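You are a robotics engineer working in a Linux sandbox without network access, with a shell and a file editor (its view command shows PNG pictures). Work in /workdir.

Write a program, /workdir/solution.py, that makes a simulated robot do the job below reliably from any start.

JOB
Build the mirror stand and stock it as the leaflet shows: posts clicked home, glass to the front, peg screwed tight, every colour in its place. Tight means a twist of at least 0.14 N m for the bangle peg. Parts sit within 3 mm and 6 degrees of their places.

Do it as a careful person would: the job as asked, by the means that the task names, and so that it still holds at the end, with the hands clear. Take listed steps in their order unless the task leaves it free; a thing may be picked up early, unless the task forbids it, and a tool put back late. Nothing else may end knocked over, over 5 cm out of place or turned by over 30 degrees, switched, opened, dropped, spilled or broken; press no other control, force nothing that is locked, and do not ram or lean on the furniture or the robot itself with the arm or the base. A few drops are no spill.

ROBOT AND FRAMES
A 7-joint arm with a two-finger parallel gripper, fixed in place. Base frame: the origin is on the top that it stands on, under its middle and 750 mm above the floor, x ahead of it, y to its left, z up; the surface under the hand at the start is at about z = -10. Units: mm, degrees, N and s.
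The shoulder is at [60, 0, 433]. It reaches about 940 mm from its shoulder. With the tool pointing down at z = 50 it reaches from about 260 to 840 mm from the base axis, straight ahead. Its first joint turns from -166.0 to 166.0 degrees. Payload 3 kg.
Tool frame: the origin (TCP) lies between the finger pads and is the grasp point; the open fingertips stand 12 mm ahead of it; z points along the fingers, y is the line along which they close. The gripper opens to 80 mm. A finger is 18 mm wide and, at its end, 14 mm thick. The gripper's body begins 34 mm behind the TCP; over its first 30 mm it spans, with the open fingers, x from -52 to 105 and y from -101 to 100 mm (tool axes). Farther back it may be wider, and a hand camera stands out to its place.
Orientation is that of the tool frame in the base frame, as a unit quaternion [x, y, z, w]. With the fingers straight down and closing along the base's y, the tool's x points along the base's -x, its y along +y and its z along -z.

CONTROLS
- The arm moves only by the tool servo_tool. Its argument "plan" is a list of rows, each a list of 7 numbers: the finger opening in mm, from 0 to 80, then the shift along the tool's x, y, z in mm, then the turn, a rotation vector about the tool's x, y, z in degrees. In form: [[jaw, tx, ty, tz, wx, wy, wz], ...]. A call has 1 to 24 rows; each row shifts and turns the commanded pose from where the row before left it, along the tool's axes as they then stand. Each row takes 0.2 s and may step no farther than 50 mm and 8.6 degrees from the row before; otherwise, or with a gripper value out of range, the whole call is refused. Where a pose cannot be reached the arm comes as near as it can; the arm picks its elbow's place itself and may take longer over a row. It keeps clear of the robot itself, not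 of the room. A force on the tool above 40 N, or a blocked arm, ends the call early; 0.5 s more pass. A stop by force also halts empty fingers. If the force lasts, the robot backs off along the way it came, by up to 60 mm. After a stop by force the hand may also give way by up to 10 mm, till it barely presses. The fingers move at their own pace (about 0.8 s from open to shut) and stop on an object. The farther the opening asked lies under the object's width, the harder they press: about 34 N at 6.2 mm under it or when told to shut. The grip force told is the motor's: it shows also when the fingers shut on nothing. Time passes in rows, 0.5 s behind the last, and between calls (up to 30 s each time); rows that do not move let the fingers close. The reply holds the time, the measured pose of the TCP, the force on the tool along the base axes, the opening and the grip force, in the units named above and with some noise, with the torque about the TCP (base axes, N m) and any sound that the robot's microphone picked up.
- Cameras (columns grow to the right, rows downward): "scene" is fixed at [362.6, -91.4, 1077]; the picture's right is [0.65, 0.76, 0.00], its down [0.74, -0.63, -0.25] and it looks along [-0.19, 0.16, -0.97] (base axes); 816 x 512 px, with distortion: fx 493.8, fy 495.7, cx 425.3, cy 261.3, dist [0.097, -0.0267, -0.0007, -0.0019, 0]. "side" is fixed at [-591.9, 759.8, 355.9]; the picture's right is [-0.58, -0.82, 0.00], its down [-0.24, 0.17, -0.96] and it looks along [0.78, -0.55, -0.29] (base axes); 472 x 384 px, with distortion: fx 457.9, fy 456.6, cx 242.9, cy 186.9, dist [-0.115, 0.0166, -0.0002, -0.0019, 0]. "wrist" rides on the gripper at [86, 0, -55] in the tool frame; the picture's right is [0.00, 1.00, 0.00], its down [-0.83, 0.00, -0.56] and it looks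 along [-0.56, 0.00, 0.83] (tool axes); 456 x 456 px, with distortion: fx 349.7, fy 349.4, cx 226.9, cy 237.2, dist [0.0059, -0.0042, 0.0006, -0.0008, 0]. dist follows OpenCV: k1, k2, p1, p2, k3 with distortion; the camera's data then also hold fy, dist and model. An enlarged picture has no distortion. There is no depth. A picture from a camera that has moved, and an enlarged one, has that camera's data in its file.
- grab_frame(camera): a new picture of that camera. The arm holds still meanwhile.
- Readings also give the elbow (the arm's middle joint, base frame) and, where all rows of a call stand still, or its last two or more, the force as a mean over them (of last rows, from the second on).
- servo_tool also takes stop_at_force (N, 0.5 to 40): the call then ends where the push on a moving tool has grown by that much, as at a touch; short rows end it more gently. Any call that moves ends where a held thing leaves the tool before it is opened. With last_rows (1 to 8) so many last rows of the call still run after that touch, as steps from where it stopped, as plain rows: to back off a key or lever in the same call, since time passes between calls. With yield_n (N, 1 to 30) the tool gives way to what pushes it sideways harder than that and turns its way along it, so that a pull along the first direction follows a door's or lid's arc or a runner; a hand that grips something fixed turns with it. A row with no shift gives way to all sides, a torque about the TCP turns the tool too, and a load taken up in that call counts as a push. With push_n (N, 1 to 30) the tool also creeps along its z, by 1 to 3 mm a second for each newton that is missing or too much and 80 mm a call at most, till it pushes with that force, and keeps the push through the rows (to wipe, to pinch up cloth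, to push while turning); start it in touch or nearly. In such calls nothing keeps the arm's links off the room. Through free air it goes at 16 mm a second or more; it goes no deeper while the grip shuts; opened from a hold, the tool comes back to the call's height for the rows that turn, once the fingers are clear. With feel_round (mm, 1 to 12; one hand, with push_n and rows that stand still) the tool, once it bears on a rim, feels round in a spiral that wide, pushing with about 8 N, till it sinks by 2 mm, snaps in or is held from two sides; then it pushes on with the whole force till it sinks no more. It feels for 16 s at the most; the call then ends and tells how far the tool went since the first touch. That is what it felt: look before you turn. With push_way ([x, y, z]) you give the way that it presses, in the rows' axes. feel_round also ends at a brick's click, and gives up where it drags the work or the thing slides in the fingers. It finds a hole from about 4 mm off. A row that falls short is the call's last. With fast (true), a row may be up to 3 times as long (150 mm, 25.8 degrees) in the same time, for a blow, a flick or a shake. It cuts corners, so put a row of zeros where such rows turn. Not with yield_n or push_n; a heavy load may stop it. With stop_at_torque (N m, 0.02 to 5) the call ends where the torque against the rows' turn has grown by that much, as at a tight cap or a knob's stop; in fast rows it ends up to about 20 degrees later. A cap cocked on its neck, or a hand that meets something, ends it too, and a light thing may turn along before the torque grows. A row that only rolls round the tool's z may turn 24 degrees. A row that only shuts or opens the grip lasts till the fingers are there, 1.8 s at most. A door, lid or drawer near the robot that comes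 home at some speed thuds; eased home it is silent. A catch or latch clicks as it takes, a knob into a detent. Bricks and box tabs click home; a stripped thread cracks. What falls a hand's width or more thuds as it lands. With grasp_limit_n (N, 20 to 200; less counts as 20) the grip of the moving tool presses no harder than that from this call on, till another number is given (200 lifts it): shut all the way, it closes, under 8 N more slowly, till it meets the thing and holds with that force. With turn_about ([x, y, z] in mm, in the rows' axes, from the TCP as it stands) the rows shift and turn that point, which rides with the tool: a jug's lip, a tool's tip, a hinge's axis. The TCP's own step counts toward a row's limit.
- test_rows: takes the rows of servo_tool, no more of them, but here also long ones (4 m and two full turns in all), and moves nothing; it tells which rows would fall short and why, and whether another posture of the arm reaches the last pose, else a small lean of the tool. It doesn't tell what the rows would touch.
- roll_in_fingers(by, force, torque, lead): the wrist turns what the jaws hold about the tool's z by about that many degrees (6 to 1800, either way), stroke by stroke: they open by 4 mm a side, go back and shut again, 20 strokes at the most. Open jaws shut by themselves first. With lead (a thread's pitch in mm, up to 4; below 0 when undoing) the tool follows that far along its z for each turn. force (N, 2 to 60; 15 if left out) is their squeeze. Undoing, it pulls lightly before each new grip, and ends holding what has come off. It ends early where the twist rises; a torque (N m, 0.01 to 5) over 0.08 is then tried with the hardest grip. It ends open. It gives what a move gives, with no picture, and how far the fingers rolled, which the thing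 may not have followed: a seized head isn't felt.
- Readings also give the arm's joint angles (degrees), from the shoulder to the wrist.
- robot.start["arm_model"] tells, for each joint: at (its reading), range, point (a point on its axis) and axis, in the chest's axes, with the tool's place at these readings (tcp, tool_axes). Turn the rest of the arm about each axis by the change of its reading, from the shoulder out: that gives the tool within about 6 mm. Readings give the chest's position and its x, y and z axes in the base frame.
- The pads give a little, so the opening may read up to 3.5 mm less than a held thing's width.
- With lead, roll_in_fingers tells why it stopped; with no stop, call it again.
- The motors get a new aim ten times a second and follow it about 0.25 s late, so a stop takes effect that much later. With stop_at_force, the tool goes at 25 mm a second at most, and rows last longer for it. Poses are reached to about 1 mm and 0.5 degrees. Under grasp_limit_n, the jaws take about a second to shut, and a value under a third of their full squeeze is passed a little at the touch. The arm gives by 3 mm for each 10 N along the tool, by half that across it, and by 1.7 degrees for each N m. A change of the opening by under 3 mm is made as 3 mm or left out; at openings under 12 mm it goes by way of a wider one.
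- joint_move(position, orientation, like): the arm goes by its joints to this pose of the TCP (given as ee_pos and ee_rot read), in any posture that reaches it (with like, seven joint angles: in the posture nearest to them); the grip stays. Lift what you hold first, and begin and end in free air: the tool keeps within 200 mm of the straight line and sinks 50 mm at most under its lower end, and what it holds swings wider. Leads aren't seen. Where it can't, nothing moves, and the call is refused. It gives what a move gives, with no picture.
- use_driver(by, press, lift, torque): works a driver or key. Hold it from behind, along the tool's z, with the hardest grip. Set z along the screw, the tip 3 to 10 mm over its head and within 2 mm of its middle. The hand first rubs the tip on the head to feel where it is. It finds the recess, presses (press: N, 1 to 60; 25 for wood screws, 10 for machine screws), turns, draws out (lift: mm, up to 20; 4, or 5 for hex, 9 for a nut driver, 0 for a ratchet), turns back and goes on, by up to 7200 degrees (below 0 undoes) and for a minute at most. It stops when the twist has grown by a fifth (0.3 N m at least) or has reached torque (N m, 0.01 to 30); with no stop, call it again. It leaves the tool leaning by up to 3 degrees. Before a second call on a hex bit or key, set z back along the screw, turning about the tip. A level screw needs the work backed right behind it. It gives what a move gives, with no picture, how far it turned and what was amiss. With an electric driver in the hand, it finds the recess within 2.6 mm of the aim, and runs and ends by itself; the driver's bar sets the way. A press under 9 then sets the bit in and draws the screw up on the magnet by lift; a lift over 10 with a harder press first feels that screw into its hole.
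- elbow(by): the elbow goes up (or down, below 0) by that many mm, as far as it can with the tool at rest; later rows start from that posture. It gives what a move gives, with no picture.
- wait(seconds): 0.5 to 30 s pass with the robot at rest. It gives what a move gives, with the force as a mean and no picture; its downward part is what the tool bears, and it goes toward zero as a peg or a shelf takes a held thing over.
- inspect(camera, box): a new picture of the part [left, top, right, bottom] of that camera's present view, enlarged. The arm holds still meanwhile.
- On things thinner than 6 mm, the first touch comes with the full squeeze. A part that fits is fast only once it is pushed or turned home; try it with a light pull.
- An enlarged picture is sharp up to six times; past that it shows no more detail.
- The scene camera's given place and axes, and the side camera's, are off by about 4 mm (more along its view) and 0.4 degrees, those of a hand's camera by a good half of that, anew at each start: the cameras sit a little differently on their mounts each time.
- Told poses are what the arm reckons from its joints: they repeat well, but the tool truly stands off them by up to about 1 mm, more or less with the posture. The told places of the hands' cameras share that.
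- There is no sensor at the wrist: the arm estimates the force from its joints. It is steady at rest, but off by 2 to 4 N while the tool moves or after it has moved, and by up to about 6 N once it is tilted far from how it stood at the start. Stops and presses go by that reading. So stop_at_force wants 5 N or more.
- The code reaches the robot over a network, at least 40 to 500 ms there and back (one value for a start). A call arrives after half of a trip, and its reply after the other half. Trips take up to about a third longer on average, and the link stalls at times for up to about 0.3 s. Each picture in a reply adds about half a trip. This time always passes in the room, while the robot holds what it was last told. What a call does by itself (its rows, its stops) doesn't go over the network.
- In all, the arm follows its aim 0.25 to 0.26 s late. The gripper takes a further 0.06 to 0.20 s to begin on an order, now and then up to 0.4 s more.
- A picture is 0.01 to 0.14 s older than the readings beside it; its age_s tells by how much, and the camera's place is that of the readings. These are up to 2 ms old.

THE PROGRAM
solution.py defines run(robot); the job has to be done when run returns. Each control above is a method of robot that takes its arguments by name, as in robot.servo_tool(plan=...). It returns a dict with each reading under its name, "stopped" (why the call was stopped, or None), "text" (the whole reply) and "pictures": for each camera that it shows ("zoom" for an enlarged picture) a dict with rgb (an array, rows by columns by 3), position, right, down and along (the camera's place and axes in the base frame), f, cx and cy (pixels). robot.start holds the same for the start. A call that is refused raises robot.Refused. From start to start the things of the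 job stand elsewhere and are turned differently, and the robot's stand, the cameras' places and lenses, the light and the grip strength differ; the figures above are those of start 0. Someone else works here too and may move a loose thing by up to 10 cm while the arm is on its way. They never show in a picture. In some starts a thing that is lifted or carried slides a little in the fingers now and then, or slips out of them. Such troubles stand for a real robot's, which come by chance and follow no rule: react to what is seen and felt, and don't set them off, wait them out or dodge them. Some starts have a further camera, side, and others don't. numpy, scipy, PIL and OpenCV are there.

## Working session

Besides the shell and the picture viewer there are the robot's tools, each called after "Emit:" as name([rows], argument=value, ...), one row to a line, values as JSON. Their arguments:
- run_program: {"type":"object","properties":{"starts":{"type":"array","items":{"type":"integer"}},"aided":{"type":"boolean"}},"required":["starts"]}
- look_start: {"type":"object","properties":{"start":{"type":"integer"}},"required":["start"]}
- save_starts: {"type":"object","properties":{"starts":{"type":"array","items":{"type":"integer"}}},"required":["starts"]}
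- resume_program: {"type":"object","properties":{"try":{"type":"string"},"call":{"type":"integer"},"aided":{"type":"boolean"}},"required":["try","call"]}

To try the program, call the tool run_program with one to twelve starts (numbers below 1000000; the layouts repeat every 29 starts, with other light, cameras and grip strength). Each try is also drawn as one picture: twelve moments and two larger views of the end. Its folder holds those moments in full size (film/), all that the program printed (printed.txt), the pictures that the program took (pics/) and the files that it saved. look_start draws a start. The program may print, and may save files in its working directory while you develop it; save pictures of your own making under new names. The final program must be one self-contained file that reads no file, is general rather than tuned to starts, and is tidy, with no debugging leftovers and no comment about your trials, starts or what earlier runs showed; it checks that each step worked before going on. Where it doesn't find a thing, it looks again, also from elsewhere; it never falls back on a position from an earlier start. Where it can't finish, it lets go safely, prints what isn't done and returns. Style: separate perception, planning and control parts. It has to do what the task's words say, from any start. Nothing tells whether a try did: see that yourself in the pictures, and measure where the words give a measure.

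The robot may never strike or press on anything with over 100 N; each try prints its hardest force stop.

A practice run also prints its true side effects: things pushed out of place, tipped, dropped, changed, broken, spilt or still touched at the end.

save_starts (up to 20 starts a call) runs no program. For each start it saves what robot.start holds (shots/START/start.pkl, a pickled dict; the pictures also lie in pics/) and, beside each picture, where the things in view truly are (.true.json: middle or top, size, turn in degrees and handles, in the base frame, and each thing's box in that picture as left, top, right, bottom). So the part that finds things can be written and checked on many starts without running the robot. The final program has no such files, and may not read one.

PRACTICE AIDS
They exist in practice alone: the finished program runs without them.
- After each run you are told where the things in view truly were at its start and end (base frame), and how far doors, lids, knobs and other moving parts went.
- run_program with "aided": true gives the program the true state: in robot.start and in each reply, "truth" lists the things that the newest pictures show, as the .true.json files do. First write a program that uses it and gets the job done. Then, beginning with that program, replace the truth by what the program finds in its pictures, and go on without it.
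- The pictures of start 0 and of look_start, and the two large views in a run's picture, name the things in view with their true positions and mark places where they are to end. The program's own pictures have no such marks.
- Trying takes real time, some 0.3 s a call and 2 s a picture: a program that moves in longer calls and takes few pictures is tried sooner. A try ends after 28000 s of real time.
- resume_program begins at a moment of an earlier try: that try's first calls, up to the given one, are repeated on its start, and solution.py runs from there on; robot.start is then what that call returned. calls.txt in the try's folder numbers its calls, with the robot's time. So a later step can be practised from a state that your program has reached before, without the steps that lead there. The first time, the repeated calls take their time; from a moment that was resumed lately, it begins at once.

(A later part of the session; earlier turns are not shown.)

```bash
cd /workdir && wc -l dev/parts/*.py dev/*.py && cat dev/parts/10_geom.py dev/parts/20_kit.py
```

```text
   257 dev/parts/10_geom.py
   346 dev/parts/20_kit.py
   296 dev/parts/30_view.py
    61 dev/parts/32_layout.py
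   122 dev/parts/50_plan.py
   283 dev/parts/52_plan2.py
   127 dev/parts/60_control.py
   115 dev/parts/62_eyes.py
   144 dev/parts/64_hand.py
    56 dev/parts/70_job.py
     6 dev/build.py
    16 dev/dbg.py
    79 dev/dev.py
     8 dev/ed.py
    58 dev/kin0.py
    16 dev/lay.py
    21 dev/m1.py
    45 dev/m2.py
    32 dev/m3.py
    23 dev/m4.py
    31 dev/meas.py
    14 dev/mont.py
    12 dev/ov.py
    34 dev/plant.py
    22 dev/shapefit.py
  1813 dev/sol.py
     8 dev/t1.py
    10 dev/t2.py
    13 dev/t3.py
    12 dev/t4.py
    18 dev/t5.py
    10 dev/t6.py
     6 dev/t7.py
     9 dev/tr.py
    49 dev/vis.py
    52 dev/x1.py
    13 dev/x2.py
     4 dev/x3.py
  4241 total
"""Builds the mirror stand and stocks it in the order of its leaflet.

The parts of this file: geometry helpers, the kit's shapes, perception (edge and
colour fits of those shapes), planning (kinematics, clearances, grasps), control
(moves and fits) and the job.  Lengths are in mm, angles in degrees, and poses
are 4 x 4 matrices in the robot's base frame.
"""
import copy
import itertools

import cv2
import numpy as np
from scipy import ndimage, optimize
from scipy.spatial.transform import Rotation

# ============================================================== geometry helpers

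UP = np.array([0.0, 0.0, 1.0])


def pose(x=0.0, y=0.0, z=0.0, yaw=0.0):
    c, s = np.cos(np.radians(yaw)), np.sin(np.radians(yaw))
    return np.array([[c, -s, 0, x], [s, c, 0, y], [0, 0, 1, z], [0, 0, 0, 1.0]])


def turn(x=0.0, y=0.0, z=0.0):
    """The pose that turns by a rotation vector."""
    T = np.eye(4)
    T[:3, :3] = cv2.Rodrigues(np.radians([x, y, z]))[0]
    return T


def twist(v):
    """The pose of a shift v[:3] and a rotation vector v[3:]."""
    T = turn(*v[3:6])
    T[:3, 3] = v[:3]
    return T


def inv(T):
    I = np.eye(4)
    I[:3, :3] = T[:3, :3].T
    I[:3, 3] = -T[:3, :3].T @ T[:3, 3]
    return I


def apply(T, points):
    return np.asarray(points, float) @ T[:3, :3].T + T[:3, 3]


def shifted(T, by):
    S = T.copy()
    S[:3, 3] += by
    return S


def raised(T, dz):
    return shifted(T, (0, 0, dz))


def rotvec(T):
    return np.degrees(Rotation.from_matrix(T[:3, :3]).as_rotvec())


def yaw_of(T, axis=0):
    return np.degrees(np.arctan2(T[1, axis], T[0, axis]))


def wrap(angle, period=360.0):
    return (angle + period / 2) % period - period / 2


def norm(v):
    return np.linalg.norm(v, axis=-1)


def unit(v):
    return v / np.maximum(norm(v), 1e-9)[..., None]


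def angle_between(a, b):
    return np.degrees(np.arccos(np.clip(np.dot(a, b), -1, 1)))


def blend(A, B, t):
    """The pose a fraction t of the way from A to B."""
    T = A @ turn(*rotvec(inv(A) @ B) * t)
    T[:3, 3] = A[:3, 3] + t * (B[:3, 3] - A[:3, 3])
    return T


def apart(A, B):
    """The distance and the angle between two poses."""
    return norm(A[:3, 3] - B[:3, 3]), norm(rotvec(inv(A) @ B))


class Boxes:
    """A set of oriented boxes: their poses and half sizes."""

    def __init__(self, poses=(), halves=()):
        self.T = np.asarray(poses, float).reshape(-1, 4, 4)
        self.half = np.asarray(halves, float).reshape(-1, 3)

    @classmethod
    def spans(cls, *spans):
        """Upright boxes from (x0, x1, y0, y1, z0, z1) each."""
        s = np.array(spans, float).reshape(-1, 3, 2)
        return cls([pose(*c) for c in s.mean(2)], abs(s[..., 1] - s[..., 0]) / 2)

    @classmethod
    def drum(cls, r, z0, z1, x=0.0, y=0.0):
        """Four boxes that make an octagon round an upright cylinder."""
        return cls([pose(x, y, (z0 + z1) / 2, a) for a in (0, 45, 90, 135)],
                   [(r, 0.415 * r, (z1 - z0) / 2)] * 4)

    def __add__(self, other):
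        return Boxes(np.concatenate([self.T, other.T]), np.concatenate([self.half, other.half]))

    def at(self, T):
        return Boxes(T @ self.T, self.half)

    def grown(self, by):
        return Boxes(self.T, np.maximum(self.half + by, 0.01))

    def corners(self):
        signs = np.array(list(itertools.product((-1, 1), repeat=3)))
        local = self.half[:, None] * signs
        return (local @ self.T[:, :3, :3].transpose(0, 2, 1) + self.T[:, None, :3, 3]).reshape(-1, 3)

    def local(self, points):
        return (points[None] - self.T[:, None, :3, 3]) @ self.T[:, :3, :3]

    def distance(self, points):
        """Each point's distance to the nearest box."""
        if not len(self.T):
            return np.full(len(points), np.inf)
        return norm(np.maximum(abs(self.local(points)) - self.half[:, None], 0)).min(0)

    def within(self, point, radius):
        keep = norm(np.maximum(abs(self.local(point[None])[:, 0]) - self.half, 0)) < radius
        return Boxes(self.T[keep], self.half[keep])

    def hide(self, points, eye):
        """Which points lie behind a box as seen from the eye."""
        if not len(self.T):
            return np.zeros(len(points), bool)
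        p = self.local(points)
        d = self.local(eye[None]) - p
        d = np.where(abs(d) < 1e-9, 1e-9, d)
        a, b = (-self.half[:, None] - p) / d, (self.half[:, None] - p) / d
        enter, leave = np.minimum(a, b).max(2), np.maximum(a, b).min(2)
        return ((enter < leave) & (leave > 0) & (enter < 1)).any(0)


def box_clearance(moving, poses, fixed, enough=30.0):
    """The least gap between boxes carried to each pose and fixed boxes; below 0 they overlap."""
    poses = np.asarray(poses).reshape(-1, 4, 4)
    gaps = np.full(len(poses), enough)
    for T, half in zip(moving.T, moving.half):
        A = poses @ T
        near = norm(np.maximum(abs(fixed.local(A[:, :3, 3])) - fixed.half[:, None], 0)) - norm(half) < gaps
        j, i = np.nonzero(near & (gaps > -5))
        Ra = A[i, :3, :3].transpose(0, 2, 1)
        R, t = Ra @ fixed.T[j, :3, :3], (Ra @ (fixed.T[j, :3, 3] - A[i, :3, 3])[..., None])[..., 0]
        other = fixed.half[j]
        gap = np.maximum((abs(t) - half - (abs(R) * other[:, None]).sum(2)).max(1),
                         (abs((t[..., None] * R).sum(1)) - other - (abs(R) * half[:, None]).sum(1)).max(1))
        k = gap < gaps[i]
        axes = unit(np.cross(np.eye(3)[None, :, None], R[k].transpose(0, 2, 1)[:, None]).reshape(-1, 9, 3) + 1e-7)
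        across = abs((axes * t[k, None]).sum(2)) - abs(axes) @ half - (abs(axes @ R[k]) * other[k, None]).sum(2)
        np.minimum.at(gaps, i[k], np.maximum(gap[k], across.max(1)))
    return gaps


class Edges:
    """Sample points on a shape's edges.

    A row holds a point, the edge's direction, the normals of its two faces, whether it
    only shows as an outline, and the radius to which it is rounded.
    """

    def __init__(self, rows=()):
        self.rows = np.asarray(rows, float).reshape(-1, 14)
        self.points = self.rows[:, :3]

    def __add__(self, other):
        return Edges(np.vstack([self.rows, other.rows]))

    def at(self, T):
        rows = self.rows.copy()
        rows[:, :12] = (rows[:, :12].reshape(-1, 3) @ T[:3, :3].T).reshape(-1, 12)
        rows[:, :3] += T[:3, 3]
        return Edges(rows)

    def rounded(self, radius):
        return Edges(np.column_stack([self.rows[:, :13], np.full(len(self.rows), radius)]))

    def facing(self, eye):
        """The rows of the edges that face an eye, with each point where its rounding makes it show."""
        a, b = (((eye - self.points) * self.rows[:, k:k + 3]).sum(1) > 0 for k in (6, 9))
        shown = np.where(self.rows[:, 12] > 0, a ^ b, a | b)
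        rows = self.rows[shown]
        outward = rows[:, 6:9] + rows[:, 9:12]
        grazed = unit(np.cross(rows[:, 3:6], eye - rows[:, :3]))
        grazed *= np.sign((grazed * outward).sum(1, keepdims=True))
        normal = np.where((a ^ b)[shown, None], grazed, unit(outward))
        rows[:, :3] += rows[:, 13:] * (normal - 2 * outward / (outward ** 2).sum(1, keepdims=True))
        return rows

    @classmethod
    def line(cls, a, b, n1=UP, n2=UP, step=3.0, smooth=False, trim=1.0):
        a, b = np.asarray(a, float), np.asarray(b, float)
        length, d = norm(b - a), unit(b - a)
        trim = min(trim, length / 4)
        n = max(1, round((length - 2 * trim) / step), 0 if smooth else min(6, round(length)))
        along = trim + (np.arange(n) + 0.5) * (length - 2 * trim) / n
        return cls([[*(a + t * d), *d, *n1, *n2, smooth, 0] for t in along])

    @classmethod
    def rectangle(cls, hx, hy, z, face=UP, hole=False, step=3.0, trim=1.0):
        """The rim of a level face, or of a hole in one."""
        out = cls()
        for n, h, w in (((1, 0), hx, hy), ((0, 1), hy, hx), ((-1, 0), hx, hy), ((0, -1), hy, hx)):
            n = np.array([*n, 0.0])
            mid, d = n * h + UP * z, np.cross(UP, n) * w
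            out += cls.line(mid - d, mid + d, face, face if hole else n, step, trim=trim)
        return out

    @classmethod
    def block(cls, hx, hy, z0, z1, step=3.0):
        out = cls.rectangle(hx, hy, z1, step=step) + cls.rectangle(hx, hy, z0, -UP, step=step)
        for sx, sy in itertools.product((-1, 1), repeat=2):
            out += cls.line((sx * hx, sy * hy, z0), (sx * hx, sy * hy, z1), (sx, 0, 0), (0, sy, 0),
                            step * 1.5, smooth=True)
        return out

    @classmethod
    def circle(cls, r, z, n1=(0, 1), n2=(0, 1), step=3.0, smooth=False):
        """A level circle; the faces' normals are given as (outward, upward)."""
        n = max(10, round(2 * np.pi * r / step))
        angles = np.arange(n) * 2 * np.pi / n
        return cls([[r * c, r * s, z, -s, c, 0, n1[0] * c, n1[0] * s, n1[1], n2[0] * c, n2[0] * s, n2[1], smooth, 0]
                    for c, s in zip(np.cos(angles), np.sin(angles))])

    @classmethod
    def lathe(cls, profile, step=3.0, soft=()):
        """A turned solid from its (radius, height) profile; corners listed in soft show no crease."""
        p = np.array(profile, float)
        normals = [(0, -1)] + [tuple(unit(np.array([d[1], -d[0]]))) for d in np.diff(p, axis=0)] + [(0, 1)]
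        parts = [cls.circle(r, z, normals[k], normals[k + 1], step, k in soft) for k, (r, z) in enumerate(p)]
        c, s = np.cos(np.radians(5)), np.sin(np.radians(5))
        rib = cls()
        for (r0, z0), (r1, z1), (nr, nz) in zip(p, p[1:], normals[1:]):
            if z1 - z0 > 2:
                rib += cls.line((r0, 0, z0), (r1, 0, z1), (nr * c, nr * s, nz), (nr * c, -nr * s, nz), step, True, 0.5)
        parts += [rib.at(pose(yaw=a)) for a in range(0, 360, 10)]
        return cls(np.vstack([part.rows for part in parts]))


# ============================================================== the kit's shapes


class Shape:
    """What is known of a rigid thing: its edges and the boxes that it fills."""

    def __init__(self, edges, boxes=Boxes(), profile=None):
        self.edges, self.boxes = edges, boxes
        self.profile = None if profile is None else np.array(profile, float)

    def visible(self, eye):
        """The edge samples that an eye, given in the shape's frame, can see."""
        rows = self.edges.facing(eye)
        if self.profile is None:
            return rows[~self.boxes.grown(-1.0).hide(rows[:, :3], eye)]
        ray = rows[:, None, :3] + unit(eye - rows[:, None, :3]) * np.arange(2.0, 120, 3)[:, None]
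        radius = np.interp(ray[..., 2], self.profile[:, 1], self.profile[:, 0], 0, 0)
        return rows[~(norm(ray[..., :2]) < radius - 0.4).any(1)]

    @classmethod
    def turned(cls, profile, drums, step=3.0, soft=()):
        boxes = sum((Boxes.drum(*drum) for drum in drums), Boxes())
        return cls(Edges.lathe(profile, step, soft), boxes, profile)


# The board's frame lies in the middle of its top: x to the right, y to the back.
< truncated lines 343-378 >
...):
        holes += Edges.circle(14.3, 0, step=2.5).at(pose(*xy))
    boxes = Boxes.spans((-170, 170, -75, 75, -BOARD_THICKNESS, 0)) + Boxes.drum(4, 0, STUD_HEIGHT, *STUD)
    return Shape(edges + holes.at(pose(z=-CHAMFER)), boxes)


def tray_shape(fittings):
    x, y = TRAY_HALF
    edges = Edges.rectangle(x - 0.3, y - 0.3, TRAY_RIM, trim=14, step=6)
    spans = [(-x, x, -y, y, -TRAY_FLOOR, 0)]
    for s in (-1, 1):
        spans += [(s * x, s * (x - 4.5), -y + 4, y - 4, 0, TRAY_RIM), (-x + 4, x - 4, s * y, s * (y - 4.5), 0, TRAY_RIM)]
    spans += [(cx - hx, cx + hx, cy - hy, cy + hy, 0, h) for cx, cy, hx, hy, h in fittings]
    return Shape(edges, Boxes.spans(*spans))


def leaflet_shape():
    w, h = LEAFLET_SIZE[0] / 2, LEAFLET_SIZE[1]
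    front = (0, -1, 0)
    corners = [(-w, 0, 0), (w, 0, 0), (w, 0, h), (-w, 0, h), (-w, 0, 0)]
    edges = sum((Edges.line(a, b, front, front, 8) for a, b in zip(corners, corners[1:])), Edges())
    return Shape(edges, Boxes.spans((-w, w, 0, 6, 0, h), (-w + 30, w - 30, 0, 130, 0, h - 60)))


def post_shape():
    edges = Edges.lathe([(3.35, POST_TOP - 2), (3.35, PIN_TOP - 3.5), (2.05, PIN_TOP - 0.2)], 1.5, soft=(1,))
    edges += Edges.block(6, 9, 0, TENON - 1).rounded(0.8)
    boxes = Boxes.spans((-5.5, 5.5, -8.5, 8.5, 0, POST_TOP - 2), (-3.5, 3.5, -3.5, 3.5, POST_TOP - 4, PIN_TOP))
    for s in (-1, 1):
        edges += Edges.block(10.8, 3.7, TENON - 0.6, POST_TOP - 1.3, 2.5).rounded(1.7).at(pose(y=s * 7.25))
        boxes += Boxes.spans((-11, 11, s * 3.4, s * 11, TENON, POST_TOP))
    return Shape(edges, boxes)


def block_shape(hx, hy, h, rounding, step, extra=Edges()):
    return Shape(Edges.block(hx, hy, 0, h, step).rounded(rounding) + extra, Boxes.spans((-hx, hx, -hy, hy, 0, h)))


def copies(edges, places):
    return sum((edges.at(pose(*xy)) for xy in places), Edges())


def rack_shape():
    sockets = copies(Edges.rectangle(9.8, 9.8, 28 - CHAMFER, hole=True), [(x, 0) for x in SOCKETS.values()])
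    shape = block_shape(68, 18, 28, 1.5, 4, sockets)
    walls = [(x - 6.7, x + 6.7) for x in (-33, 0, 33)] + [(-68, -59.3), (59.3, 68)]
    shape.boxes = Boxes.spans((-68, 68, 9.8, 18, 0, 28), (-68, 68, -18, -9.8, 0, 28), *[(*x, -18, 18, 0, 28) for x in walls])
    return shape


def bangle_shape():
    edges = Edges.circle(28.4, 16, step=2.5) + Edges.circle(27.1, 16, step=2.5)
    boxes = Boxes([pose(yaw=a) @ pose(28, 0, 8) for a in range(0, 360, 30)], [(2, 8, 8)] * 12)
    return Shape(edges, boxes)


def brush_shape(head, tip):
    profile = [(4.5, 0), (6, 3), (6.6, 71), (7.1, 89), (head, 111), (tip, 123)]
    drums = [(6.7, 0, 91), ((7 + head) / 2, 91, 102), (head - 1, 102, 117), (tip, 117, 123)]
    return Shape.turned(profile, drums, 2.5, soft=(1,))


def peg_shape():
    shape = Shape.turned([(20, 0), (20, 40), (17, 48), (10, 52)], [(20, 0, 47), (14, 47, 52)], soft=(1, 2, 3))
    shape.edges += Edges.circle(5, 0, (0, -1), (0, -1), 2)
    return shape


def finger_marks():
    """The edges of the open fingers' pads, in the tool's frame."""
    x, tip, heel, side = 8.8, 9.55, -5.4, (1, 0, 0)
    edges = Edges()
    for s in (-1, 1):
        for a, b in (((x, 41, tip), (x, 49, tip)), ((x, 41, heel), (x, 47, heel)), ((-x, 41, heel), (-x, 47, heel)),
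                     ((x, 49.15, 9), (x, 49.15, -5)), ((-7, 48.2, heel), (6, 48.2, heel))):
            edges += Edges.line(np.multiply(a, (1, s, 1)), np.multiply(b, (1, s, 1)), side, side, 0.4, trim=0.5)
    return Shape(edges)


BOARD = board_shape()
PARTS_TRAY = tray_shape([(*xy, 15, 15, POST_STAND_HEIGHT) for xy in POST_STANDS]
                        + [(x, MIRROR_STAND[1], 9, 12, MIRROR_STAND_HEIGHT) for x in (-55, 55)]
                        + [(x, RAIL_STAND[1], 5, 25, RAIL_STAND[2]) for x in (-50, 50)])
STOCK_TRAY = tray_shape([(*xy, 11, 11, BRUSH_STAND_HEIGHT) for xy in BRUSH_STANDS.values()])
LEAFLET = leaflet_shape()
FINGER_MARKS = finger_marks()

# The robot's stand and trunk in the base frame, and its hand in the tool's frame.
STAND = Boxes.spans((-196, 147, -130, 215, 70, 100)) + Boxes.drum(118, -20, 70) + Boxes.drum(28, 100, 1300, -159, 175)
TRUNK = Boxes.spans((-95, 105, -92, 92, 100, 118)) + Boxes.drum(70, 100, 240, 60, 0) + Boxes.drum(58, 240, 500, 60, 0)
CAMERA = pose(84.9, -0.8, -54.4) @ turn(y=-34.21) @ pose(yaw=90)  # the wrist camera as told, in the tool's frame
PALM = (Boxes.spans((-14, 14, -101, 100, -40, -34), (-20, 20, -102, 101, -60, -38), (-24, 24, -104, 102, -100, -60),
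                    (-53, -24, -15, 15, -100, -50), (-32, 32, -105, 92, -135, -98), (72, 106, -15, 15, -80, -47))
        + Boxes.drum(45, -165, -98) + Boxes([pose(55, 0, -83) @ turn(y=-24)], [(36, 5, 6)]))


def finger_boxes(opening, closed=None):
    """The fingers at an opening, or all that they sweep from there to a narrower one."""
    inner, outer = (opening if closed is None else closed) / 2, opening / 2
    spans = []
    for s in (-1, 1):
        spans += [(-6.5, 6.5, s * inner, s * (outer + 14), 9, 12), (-8.8, 8.8, s * inner, s * (outer + 14), -7, 9.5),
                  (-10, 10, s * (inner + 8), s * (outer + 21), -18, -7),
                  (-11, 11, s * (inner + 8), s * (outer + 28), -34, -18)]
    return Boxes.spans(*spans)


DOWN = np.diag([-1.0, 1.0, -1.0, 1.0])
PAD_MIDDLE = 3.0  # the pads' two grooves cross this far ahead of the TCP


class Grasp:
    """A way to hold a thing: the tool's pose in the thing's frame, the width there and a cost."""

    def __init__(self, T, width, cost=0.0):
        self.T, self.width, self.cost, self.family = T, width, cost, None
        self.lean = angle_between(T[:3, 2], -UP)


def grasps(points, yaws, leans, width, roll=0):
    """Grasps with the hand at each yaw and leaning either way, at points (toward the camera, across, height, cost)."""
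    return [Grasp(pose(yaw=yaw) @ pose(-p[0], *p[1:3]) @ turn(x=roll) @ DOWN @ turn(y=lean) @ pose(z=-PAD_MIDDLE),
                  width, p[3] + abs(lean) / 30)
            for p in points for yaw in yaws for lean in {s * a for a in leans for s in (1, -1)}]


class Kind:
    """A sort of loose part.  Its frame lies in the middle of its foot as it stands in place.

    It looks the same after a turn by symmetry (0: round); stand is how deep it sits in its holder on the tray.
    """

    def __init__(self, shape, height, symmetry, ways_to_hold, stand=0.0):
        self.shape, self.height, self.stand = shape, height, stand
        clear = box_clearance(PALM, [grasp.T for grasp in ways_to_hold], shape.boxes) > 1.5
        self.grasps = list(itertools.compress(ways_to_hold, clear))
        self.round = symmetry == 0
        self.turns = range(0, 360, symmetry or 15)
        self.middle = np.array([0, 0, height / 2])
        spins = np.array([pose(yaw=a) for a in self.turns])
        for grasp in self.grasps:  # grasps that the symmetry makes alike share a family
            grasp.family = min(T.tobytes() for T in np.rint(100 * spins @ grasp.T + 0.01).astype(int))

    def aligned(self, T, like):
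        """Of the poses that look the same as T, the one nearest to another."""
        D = inv(T) @ like
        yaw = np.degrees(np.arctan2(D[1, 0] - D[0, 1], D[0, 0] + D[1, 1]))
        return T @ pose(yaw=yaw if self.round else yaw - wrap(yaw, self.turns.step))

    def misfit(self, T, wanted):
        """How far a part's middle is from where it is wanted, and by what angle it is off."""
        middle = pose(*self.middle)
        return apart(T @ middle, self.aligned(wanted, T) @ middle)


HALVES, CROSSWISE, QUARTERS, ALL_ROUND = (0, 180), (90, 270), (0, 90, 180, 270), range(0, 360, 15)
LEANS = (0, 7, 14, 22, 30, 40, 50)

POST = Kind(post_shape(), PIN_TOP, 180, grasps([(0, 0, 122, 0)], HALVES, LEANS, 22)
            + grasps([(0, 0, 122, 3)], CROSSWISE, LEANS, 22), POST_STAND_HEIGHT)
MIRROR = Kind(block_shape(82, 3, 124, 0.5, 4), 124, 360,
              grasps([(x, 0, z, abs(x - 15) / 10 + (z - 102) / 30) for x in (0, -15, 15, 30) for z in (102, 113)],
                     HALVES, (0, 10, 20, 25, 30, 35), 6), MIRROR_STAND_HEIGHT)
for way in MIRROR.grasps:  # the camera should see past its end, down to its lower corner
    way.cost += 4 * (abs((way.T @ CAMERA)[0, 3]) < 90)
RAIL = Kind(block_shape(102, 11, 12, 1.2, 5, copies(Edges.circle(3.7, 12, step=1.2), [(-88, 0), (88, 0)])), 12, 180,
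            grasps([(x, 0, z, abs(x - 25) / 15 + (z - 6) / 10) for x in (0, -25, 25, -70, 70, -93, 93) for z in (6, 10.5)],
                   HALVES, LEANS + (56,), 22))
PEG = Kind(peg_shape(), 52, 0, grasps([(0, 0, 30, 0)], ALL_ROUND, (0, 35, 40, 45, 50), 39)
           + grasps([(0, 0, 24, -2)], ALL_ROUND, (70, 90, 110), 39)
           + sum((grasps([(0, 0, 26, 3)], ALL_ROUND, (0,), 52, roll) for roll in (-90, 90)), []))
HOLDER = Kind(block_shape(18, 40, 45, 1.5, 3, copies(Edges.circle(6.9, 45 - CHAMFER, step=1.5), [(0, -20), (0, 20)])),
              45, 180, grasps([(x, 0, z, abs(x) / 15 + (z - 36) / 10) for x in (0, -15, 15, -30, 30) for z in (36, 44)],
                              CROSSWISE, LEANS + (60,), 36))
RACK = Kind(rack_shape(), 28, 180,
            grasps([(x, 0, z, abs(x) / 20 + (z - 22) / 10) for x in (0, -20, 20, -40, 40, -58, 58) for z in (22, 28)],
                   HALVES, LEANS, 36)
            + [grasp for x, wall in ((0, 13.4), (-33, 13.4), (33, 13.4), (-63.65, 8.7), (63.65, 8.7))
               for z, leans in ((22, (0,)), (28, (0, 5)), (30.5, (0, 8, 14)))
               for grasp in grasps([(0, x, z, abs(x) / 20 + (z - 22) / 3)], CROSSWISE, leans, wall)])
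LIPSTICK = Kind(block_shape(9.5, 9.5, 72, 1.5, 2.5, Edges.rectangle(9.4, 9.4, 24, step=2.5, trim=2)), 72, 90,
                grasps([(0, 0, 62, 0), (0, 0, 68, 0.3)], QUARTERS, LEANS, 19))
POLISH = Kind(Shape.turned([(13.9, 0), (13.9, 29), (8.1, 36), (7.1, 66)], [(14, 0, 34), (7.5, 34, 66)], 2.5), 66, 0,
              grasps([(0, 0, 57, 0)], ALL_ROUND, (0, 45), 14) + grasps([(0, 0, 57, 2)], ALL_ROUND, (11, 20, 32), 14))
BANGLE = Kind(bangle_shape(), 16, 0, grasps([(0, 0, 12, 0), (0, 0, 15, 0.4)], ALL_ROUND, (0, 15, 30, 45), 60))
BY_HANDLE = (grasps([(0, 0, z, abs(z - 75) / 30) for z in (80, 65, 50)], ALL_ROUND, (45,), 13)
             + grasps([(0, 0, z, abs(z - 75) / 30 - 2) for z in range(10, 81, 7)], ALL_ROUND, (90,), 13)
             + grasps([(0, 0, z, abs(z - 75) / 30) for z in (12, 40, 70)], ALL_ROUND, (110, 130), 13))
POWDER_BRUSH = Kind(brush_shape(16, 10.6), 123, 0, grasps([(0, 0, 111, 0)], ALL_ROUND, (0, 60, 90), 30) + BY_HANDLE,
                    BRUSH_STAND_HEIGHT)
BLUSHER_BRUSH = Kind(brush_shape(11, 7.5), 123, 0, grasps([(0, 0, 111, 0)], ALL_ROUND, (0, 60, 90), 20) + BY_HANDLE,
                     BRUSH_STAND_HEIGHT)

KINDS = {"first post": POST, "second post": POST, "mirror": MIRROR, "top rail": RAIL, "bangle peg": PEG,
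         "brush holder": HOLDER, "lipstick rack": RACK, **dict.fromkeys(SOCKETS, LIPSTICK),
         **dict.fromkeys(WELLS, POLISH), "bangle": BANGLE,
         "black powder brush": POWDER_BRUSH, "white blusher brush": BLUSHER_BRUSH}


class Seat:
    """A place for a part: its pose there, how far above it starts to enter, and how far it may be left to sink."""

    def __init__(self, T, entry=0.0, sink=0.0, press=0.0):
        self.T, self.entry, self.sink, self.press = T, entry, sink, press


SEATS = {  # in the board's frame
    "first post": Seat(pose(*MORTISES[1], -TENON), TENON, press=30),
    "second post": Seat(pose(*MORTISES[0], -TENON), TENON, press=30),
    "mirror": Seat(pose(0, 55), POST_TOP - TENON, press=10),
    "top rail": Seat(pose(0, 55, POST_TOP - TENON), PIN_TOP - POST_TOP, press=20),
    "bangle peg": Seat(pose(*STUD, STUD_COLLAR), STUD_HEIGHT - STUD_COLLAR),
    "brush holder": Seat(pose(*HOLDER_POCKET, -POCKET_DEPTH), POCKET_DEPTH, 6),
    "lipstick rack": Seat(pose(*RACK_POCKET, -POCKET_DEPTH), POCKET_DEPTH, 9),
    **{name: Seat(pose(*RACK_POCKET) @ pose(x, 0, 28 - POCKET_DEPTH - SOCKET_DEPTH), SOCKET_DEPTH, 16)
       for name, x in SOCKETS.items()},
    **{name: Seat(pose(*xy, -POCKET_DEPTH), POCKET_DEPTH, 6) for name, xy in WELLS.items()},
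    "bangle": Seat(pose(*STUD), 52, 12),
    **{name: Seat(pose(*HOLDER_POCKET) @ pose(0, y, 45 - POCKET_DEPTH - BRUSH_HOLE_DEPTH), BRUSH_HOLE_DEPTH, 26)
       for name, y in BRUSH_HOLES.items()}}
STEPS = (("first post", "second post"), ("mirror",), ("top rail",), ("bangle peg",), ("lipstick rack", "brush holder"),
         tuple(SOCKETS), ("yellow nail polish", "teal nail polish", "bangle"), tuple(BRUSH_HOLES))


class Part:
    def __init__(self, name):
        self.name, self.kind = name, KINDS[name]
        self.T = None  # where it is, if known and not in the hand
        self.placed = False

    @property
    def middle(self):
        return apply(self.T, self.kind.middle)


class World:
    """Where everything is, as far as it has been seen."""

    def __init__(self):
        self.board = self.parts_tray = self.stock_tray = self.leaflet = None
        self.parts = {name: Part(name) for name in KINDS}

    @property
    def table(self):
        return self.board[2, 3] - BOARD_THICKNESS

    def seat(self, part):
        seat = SEATS[part.name]
        return Seat(self.board @ seat.T, seat.entry, seat.sink, seat.press)

    def move_board(self, T):
        for part in self.parts.values():
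            if part.placed:
                part.T = T @ inv(self.board) @ part.T
        self.board = T

    def over_table(self, points):
        """Which points lie within the spread of things that stand on the table."""
        feet = [apply(T, np.array([(x, y, 0) for x in (-1, 1) for y in (-1, 1)]) * (*TRAY_HALF, 0))
                for T in (self.parts_tray, self.stock_tray)] + [np.zeros((1, 3))]
        hull = cv2.convexHull(np.vstack(feet)[:, :2].astype(np.float32))
        return np.array([cv2.pointPolygonTest(hull, (float(x), float(y)), False) > 0 for x, y, _ in points])

    def fixtures(self):
        if self.board is None:
            return Boxes()
        return (Boxes.spans((-1500, 1500, -1500, 1500, self.table - 100, self.table)) + BOARD.boxes.at(self.board)
                + PARTS_TRAY.boxes.at(self.parts_tray) + STOCK_TRAY.boxes.at(self.stock_tray)
                + LEAFLET.boxes.at(self.leaflet))

    def assembly(self):
        """The shape of the board with what is fixed on it."""
        fixed = [(p.kind.shape, SEATS[p.name].T) for p in self.parts.values() if p.placed and p.kind in (POST, RACK, HOLDER)]
        return Shape(sum((shape.edges.at(T) for shape, T in fixed), BOARD.edges),
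                     sum((shape.boxes.at(T) for shape, T in fixed), BOARD.boxes))

    def loose_on_board(self):
        loose = [p for p in self.parts.values() if p.placed and p.kind not in (POST, RACK, HOLDER)]
        return sum((p.kind.shape.boxes.at(p.T) for p in loose), Boxes())

    def obstacles(self, *but):
        known = [p for p in self.parts.values() if p.T is not None and p not in but]
        return sum((p.kind.shape.boxes.at(p.T) for p in known), self.fixtures())
```

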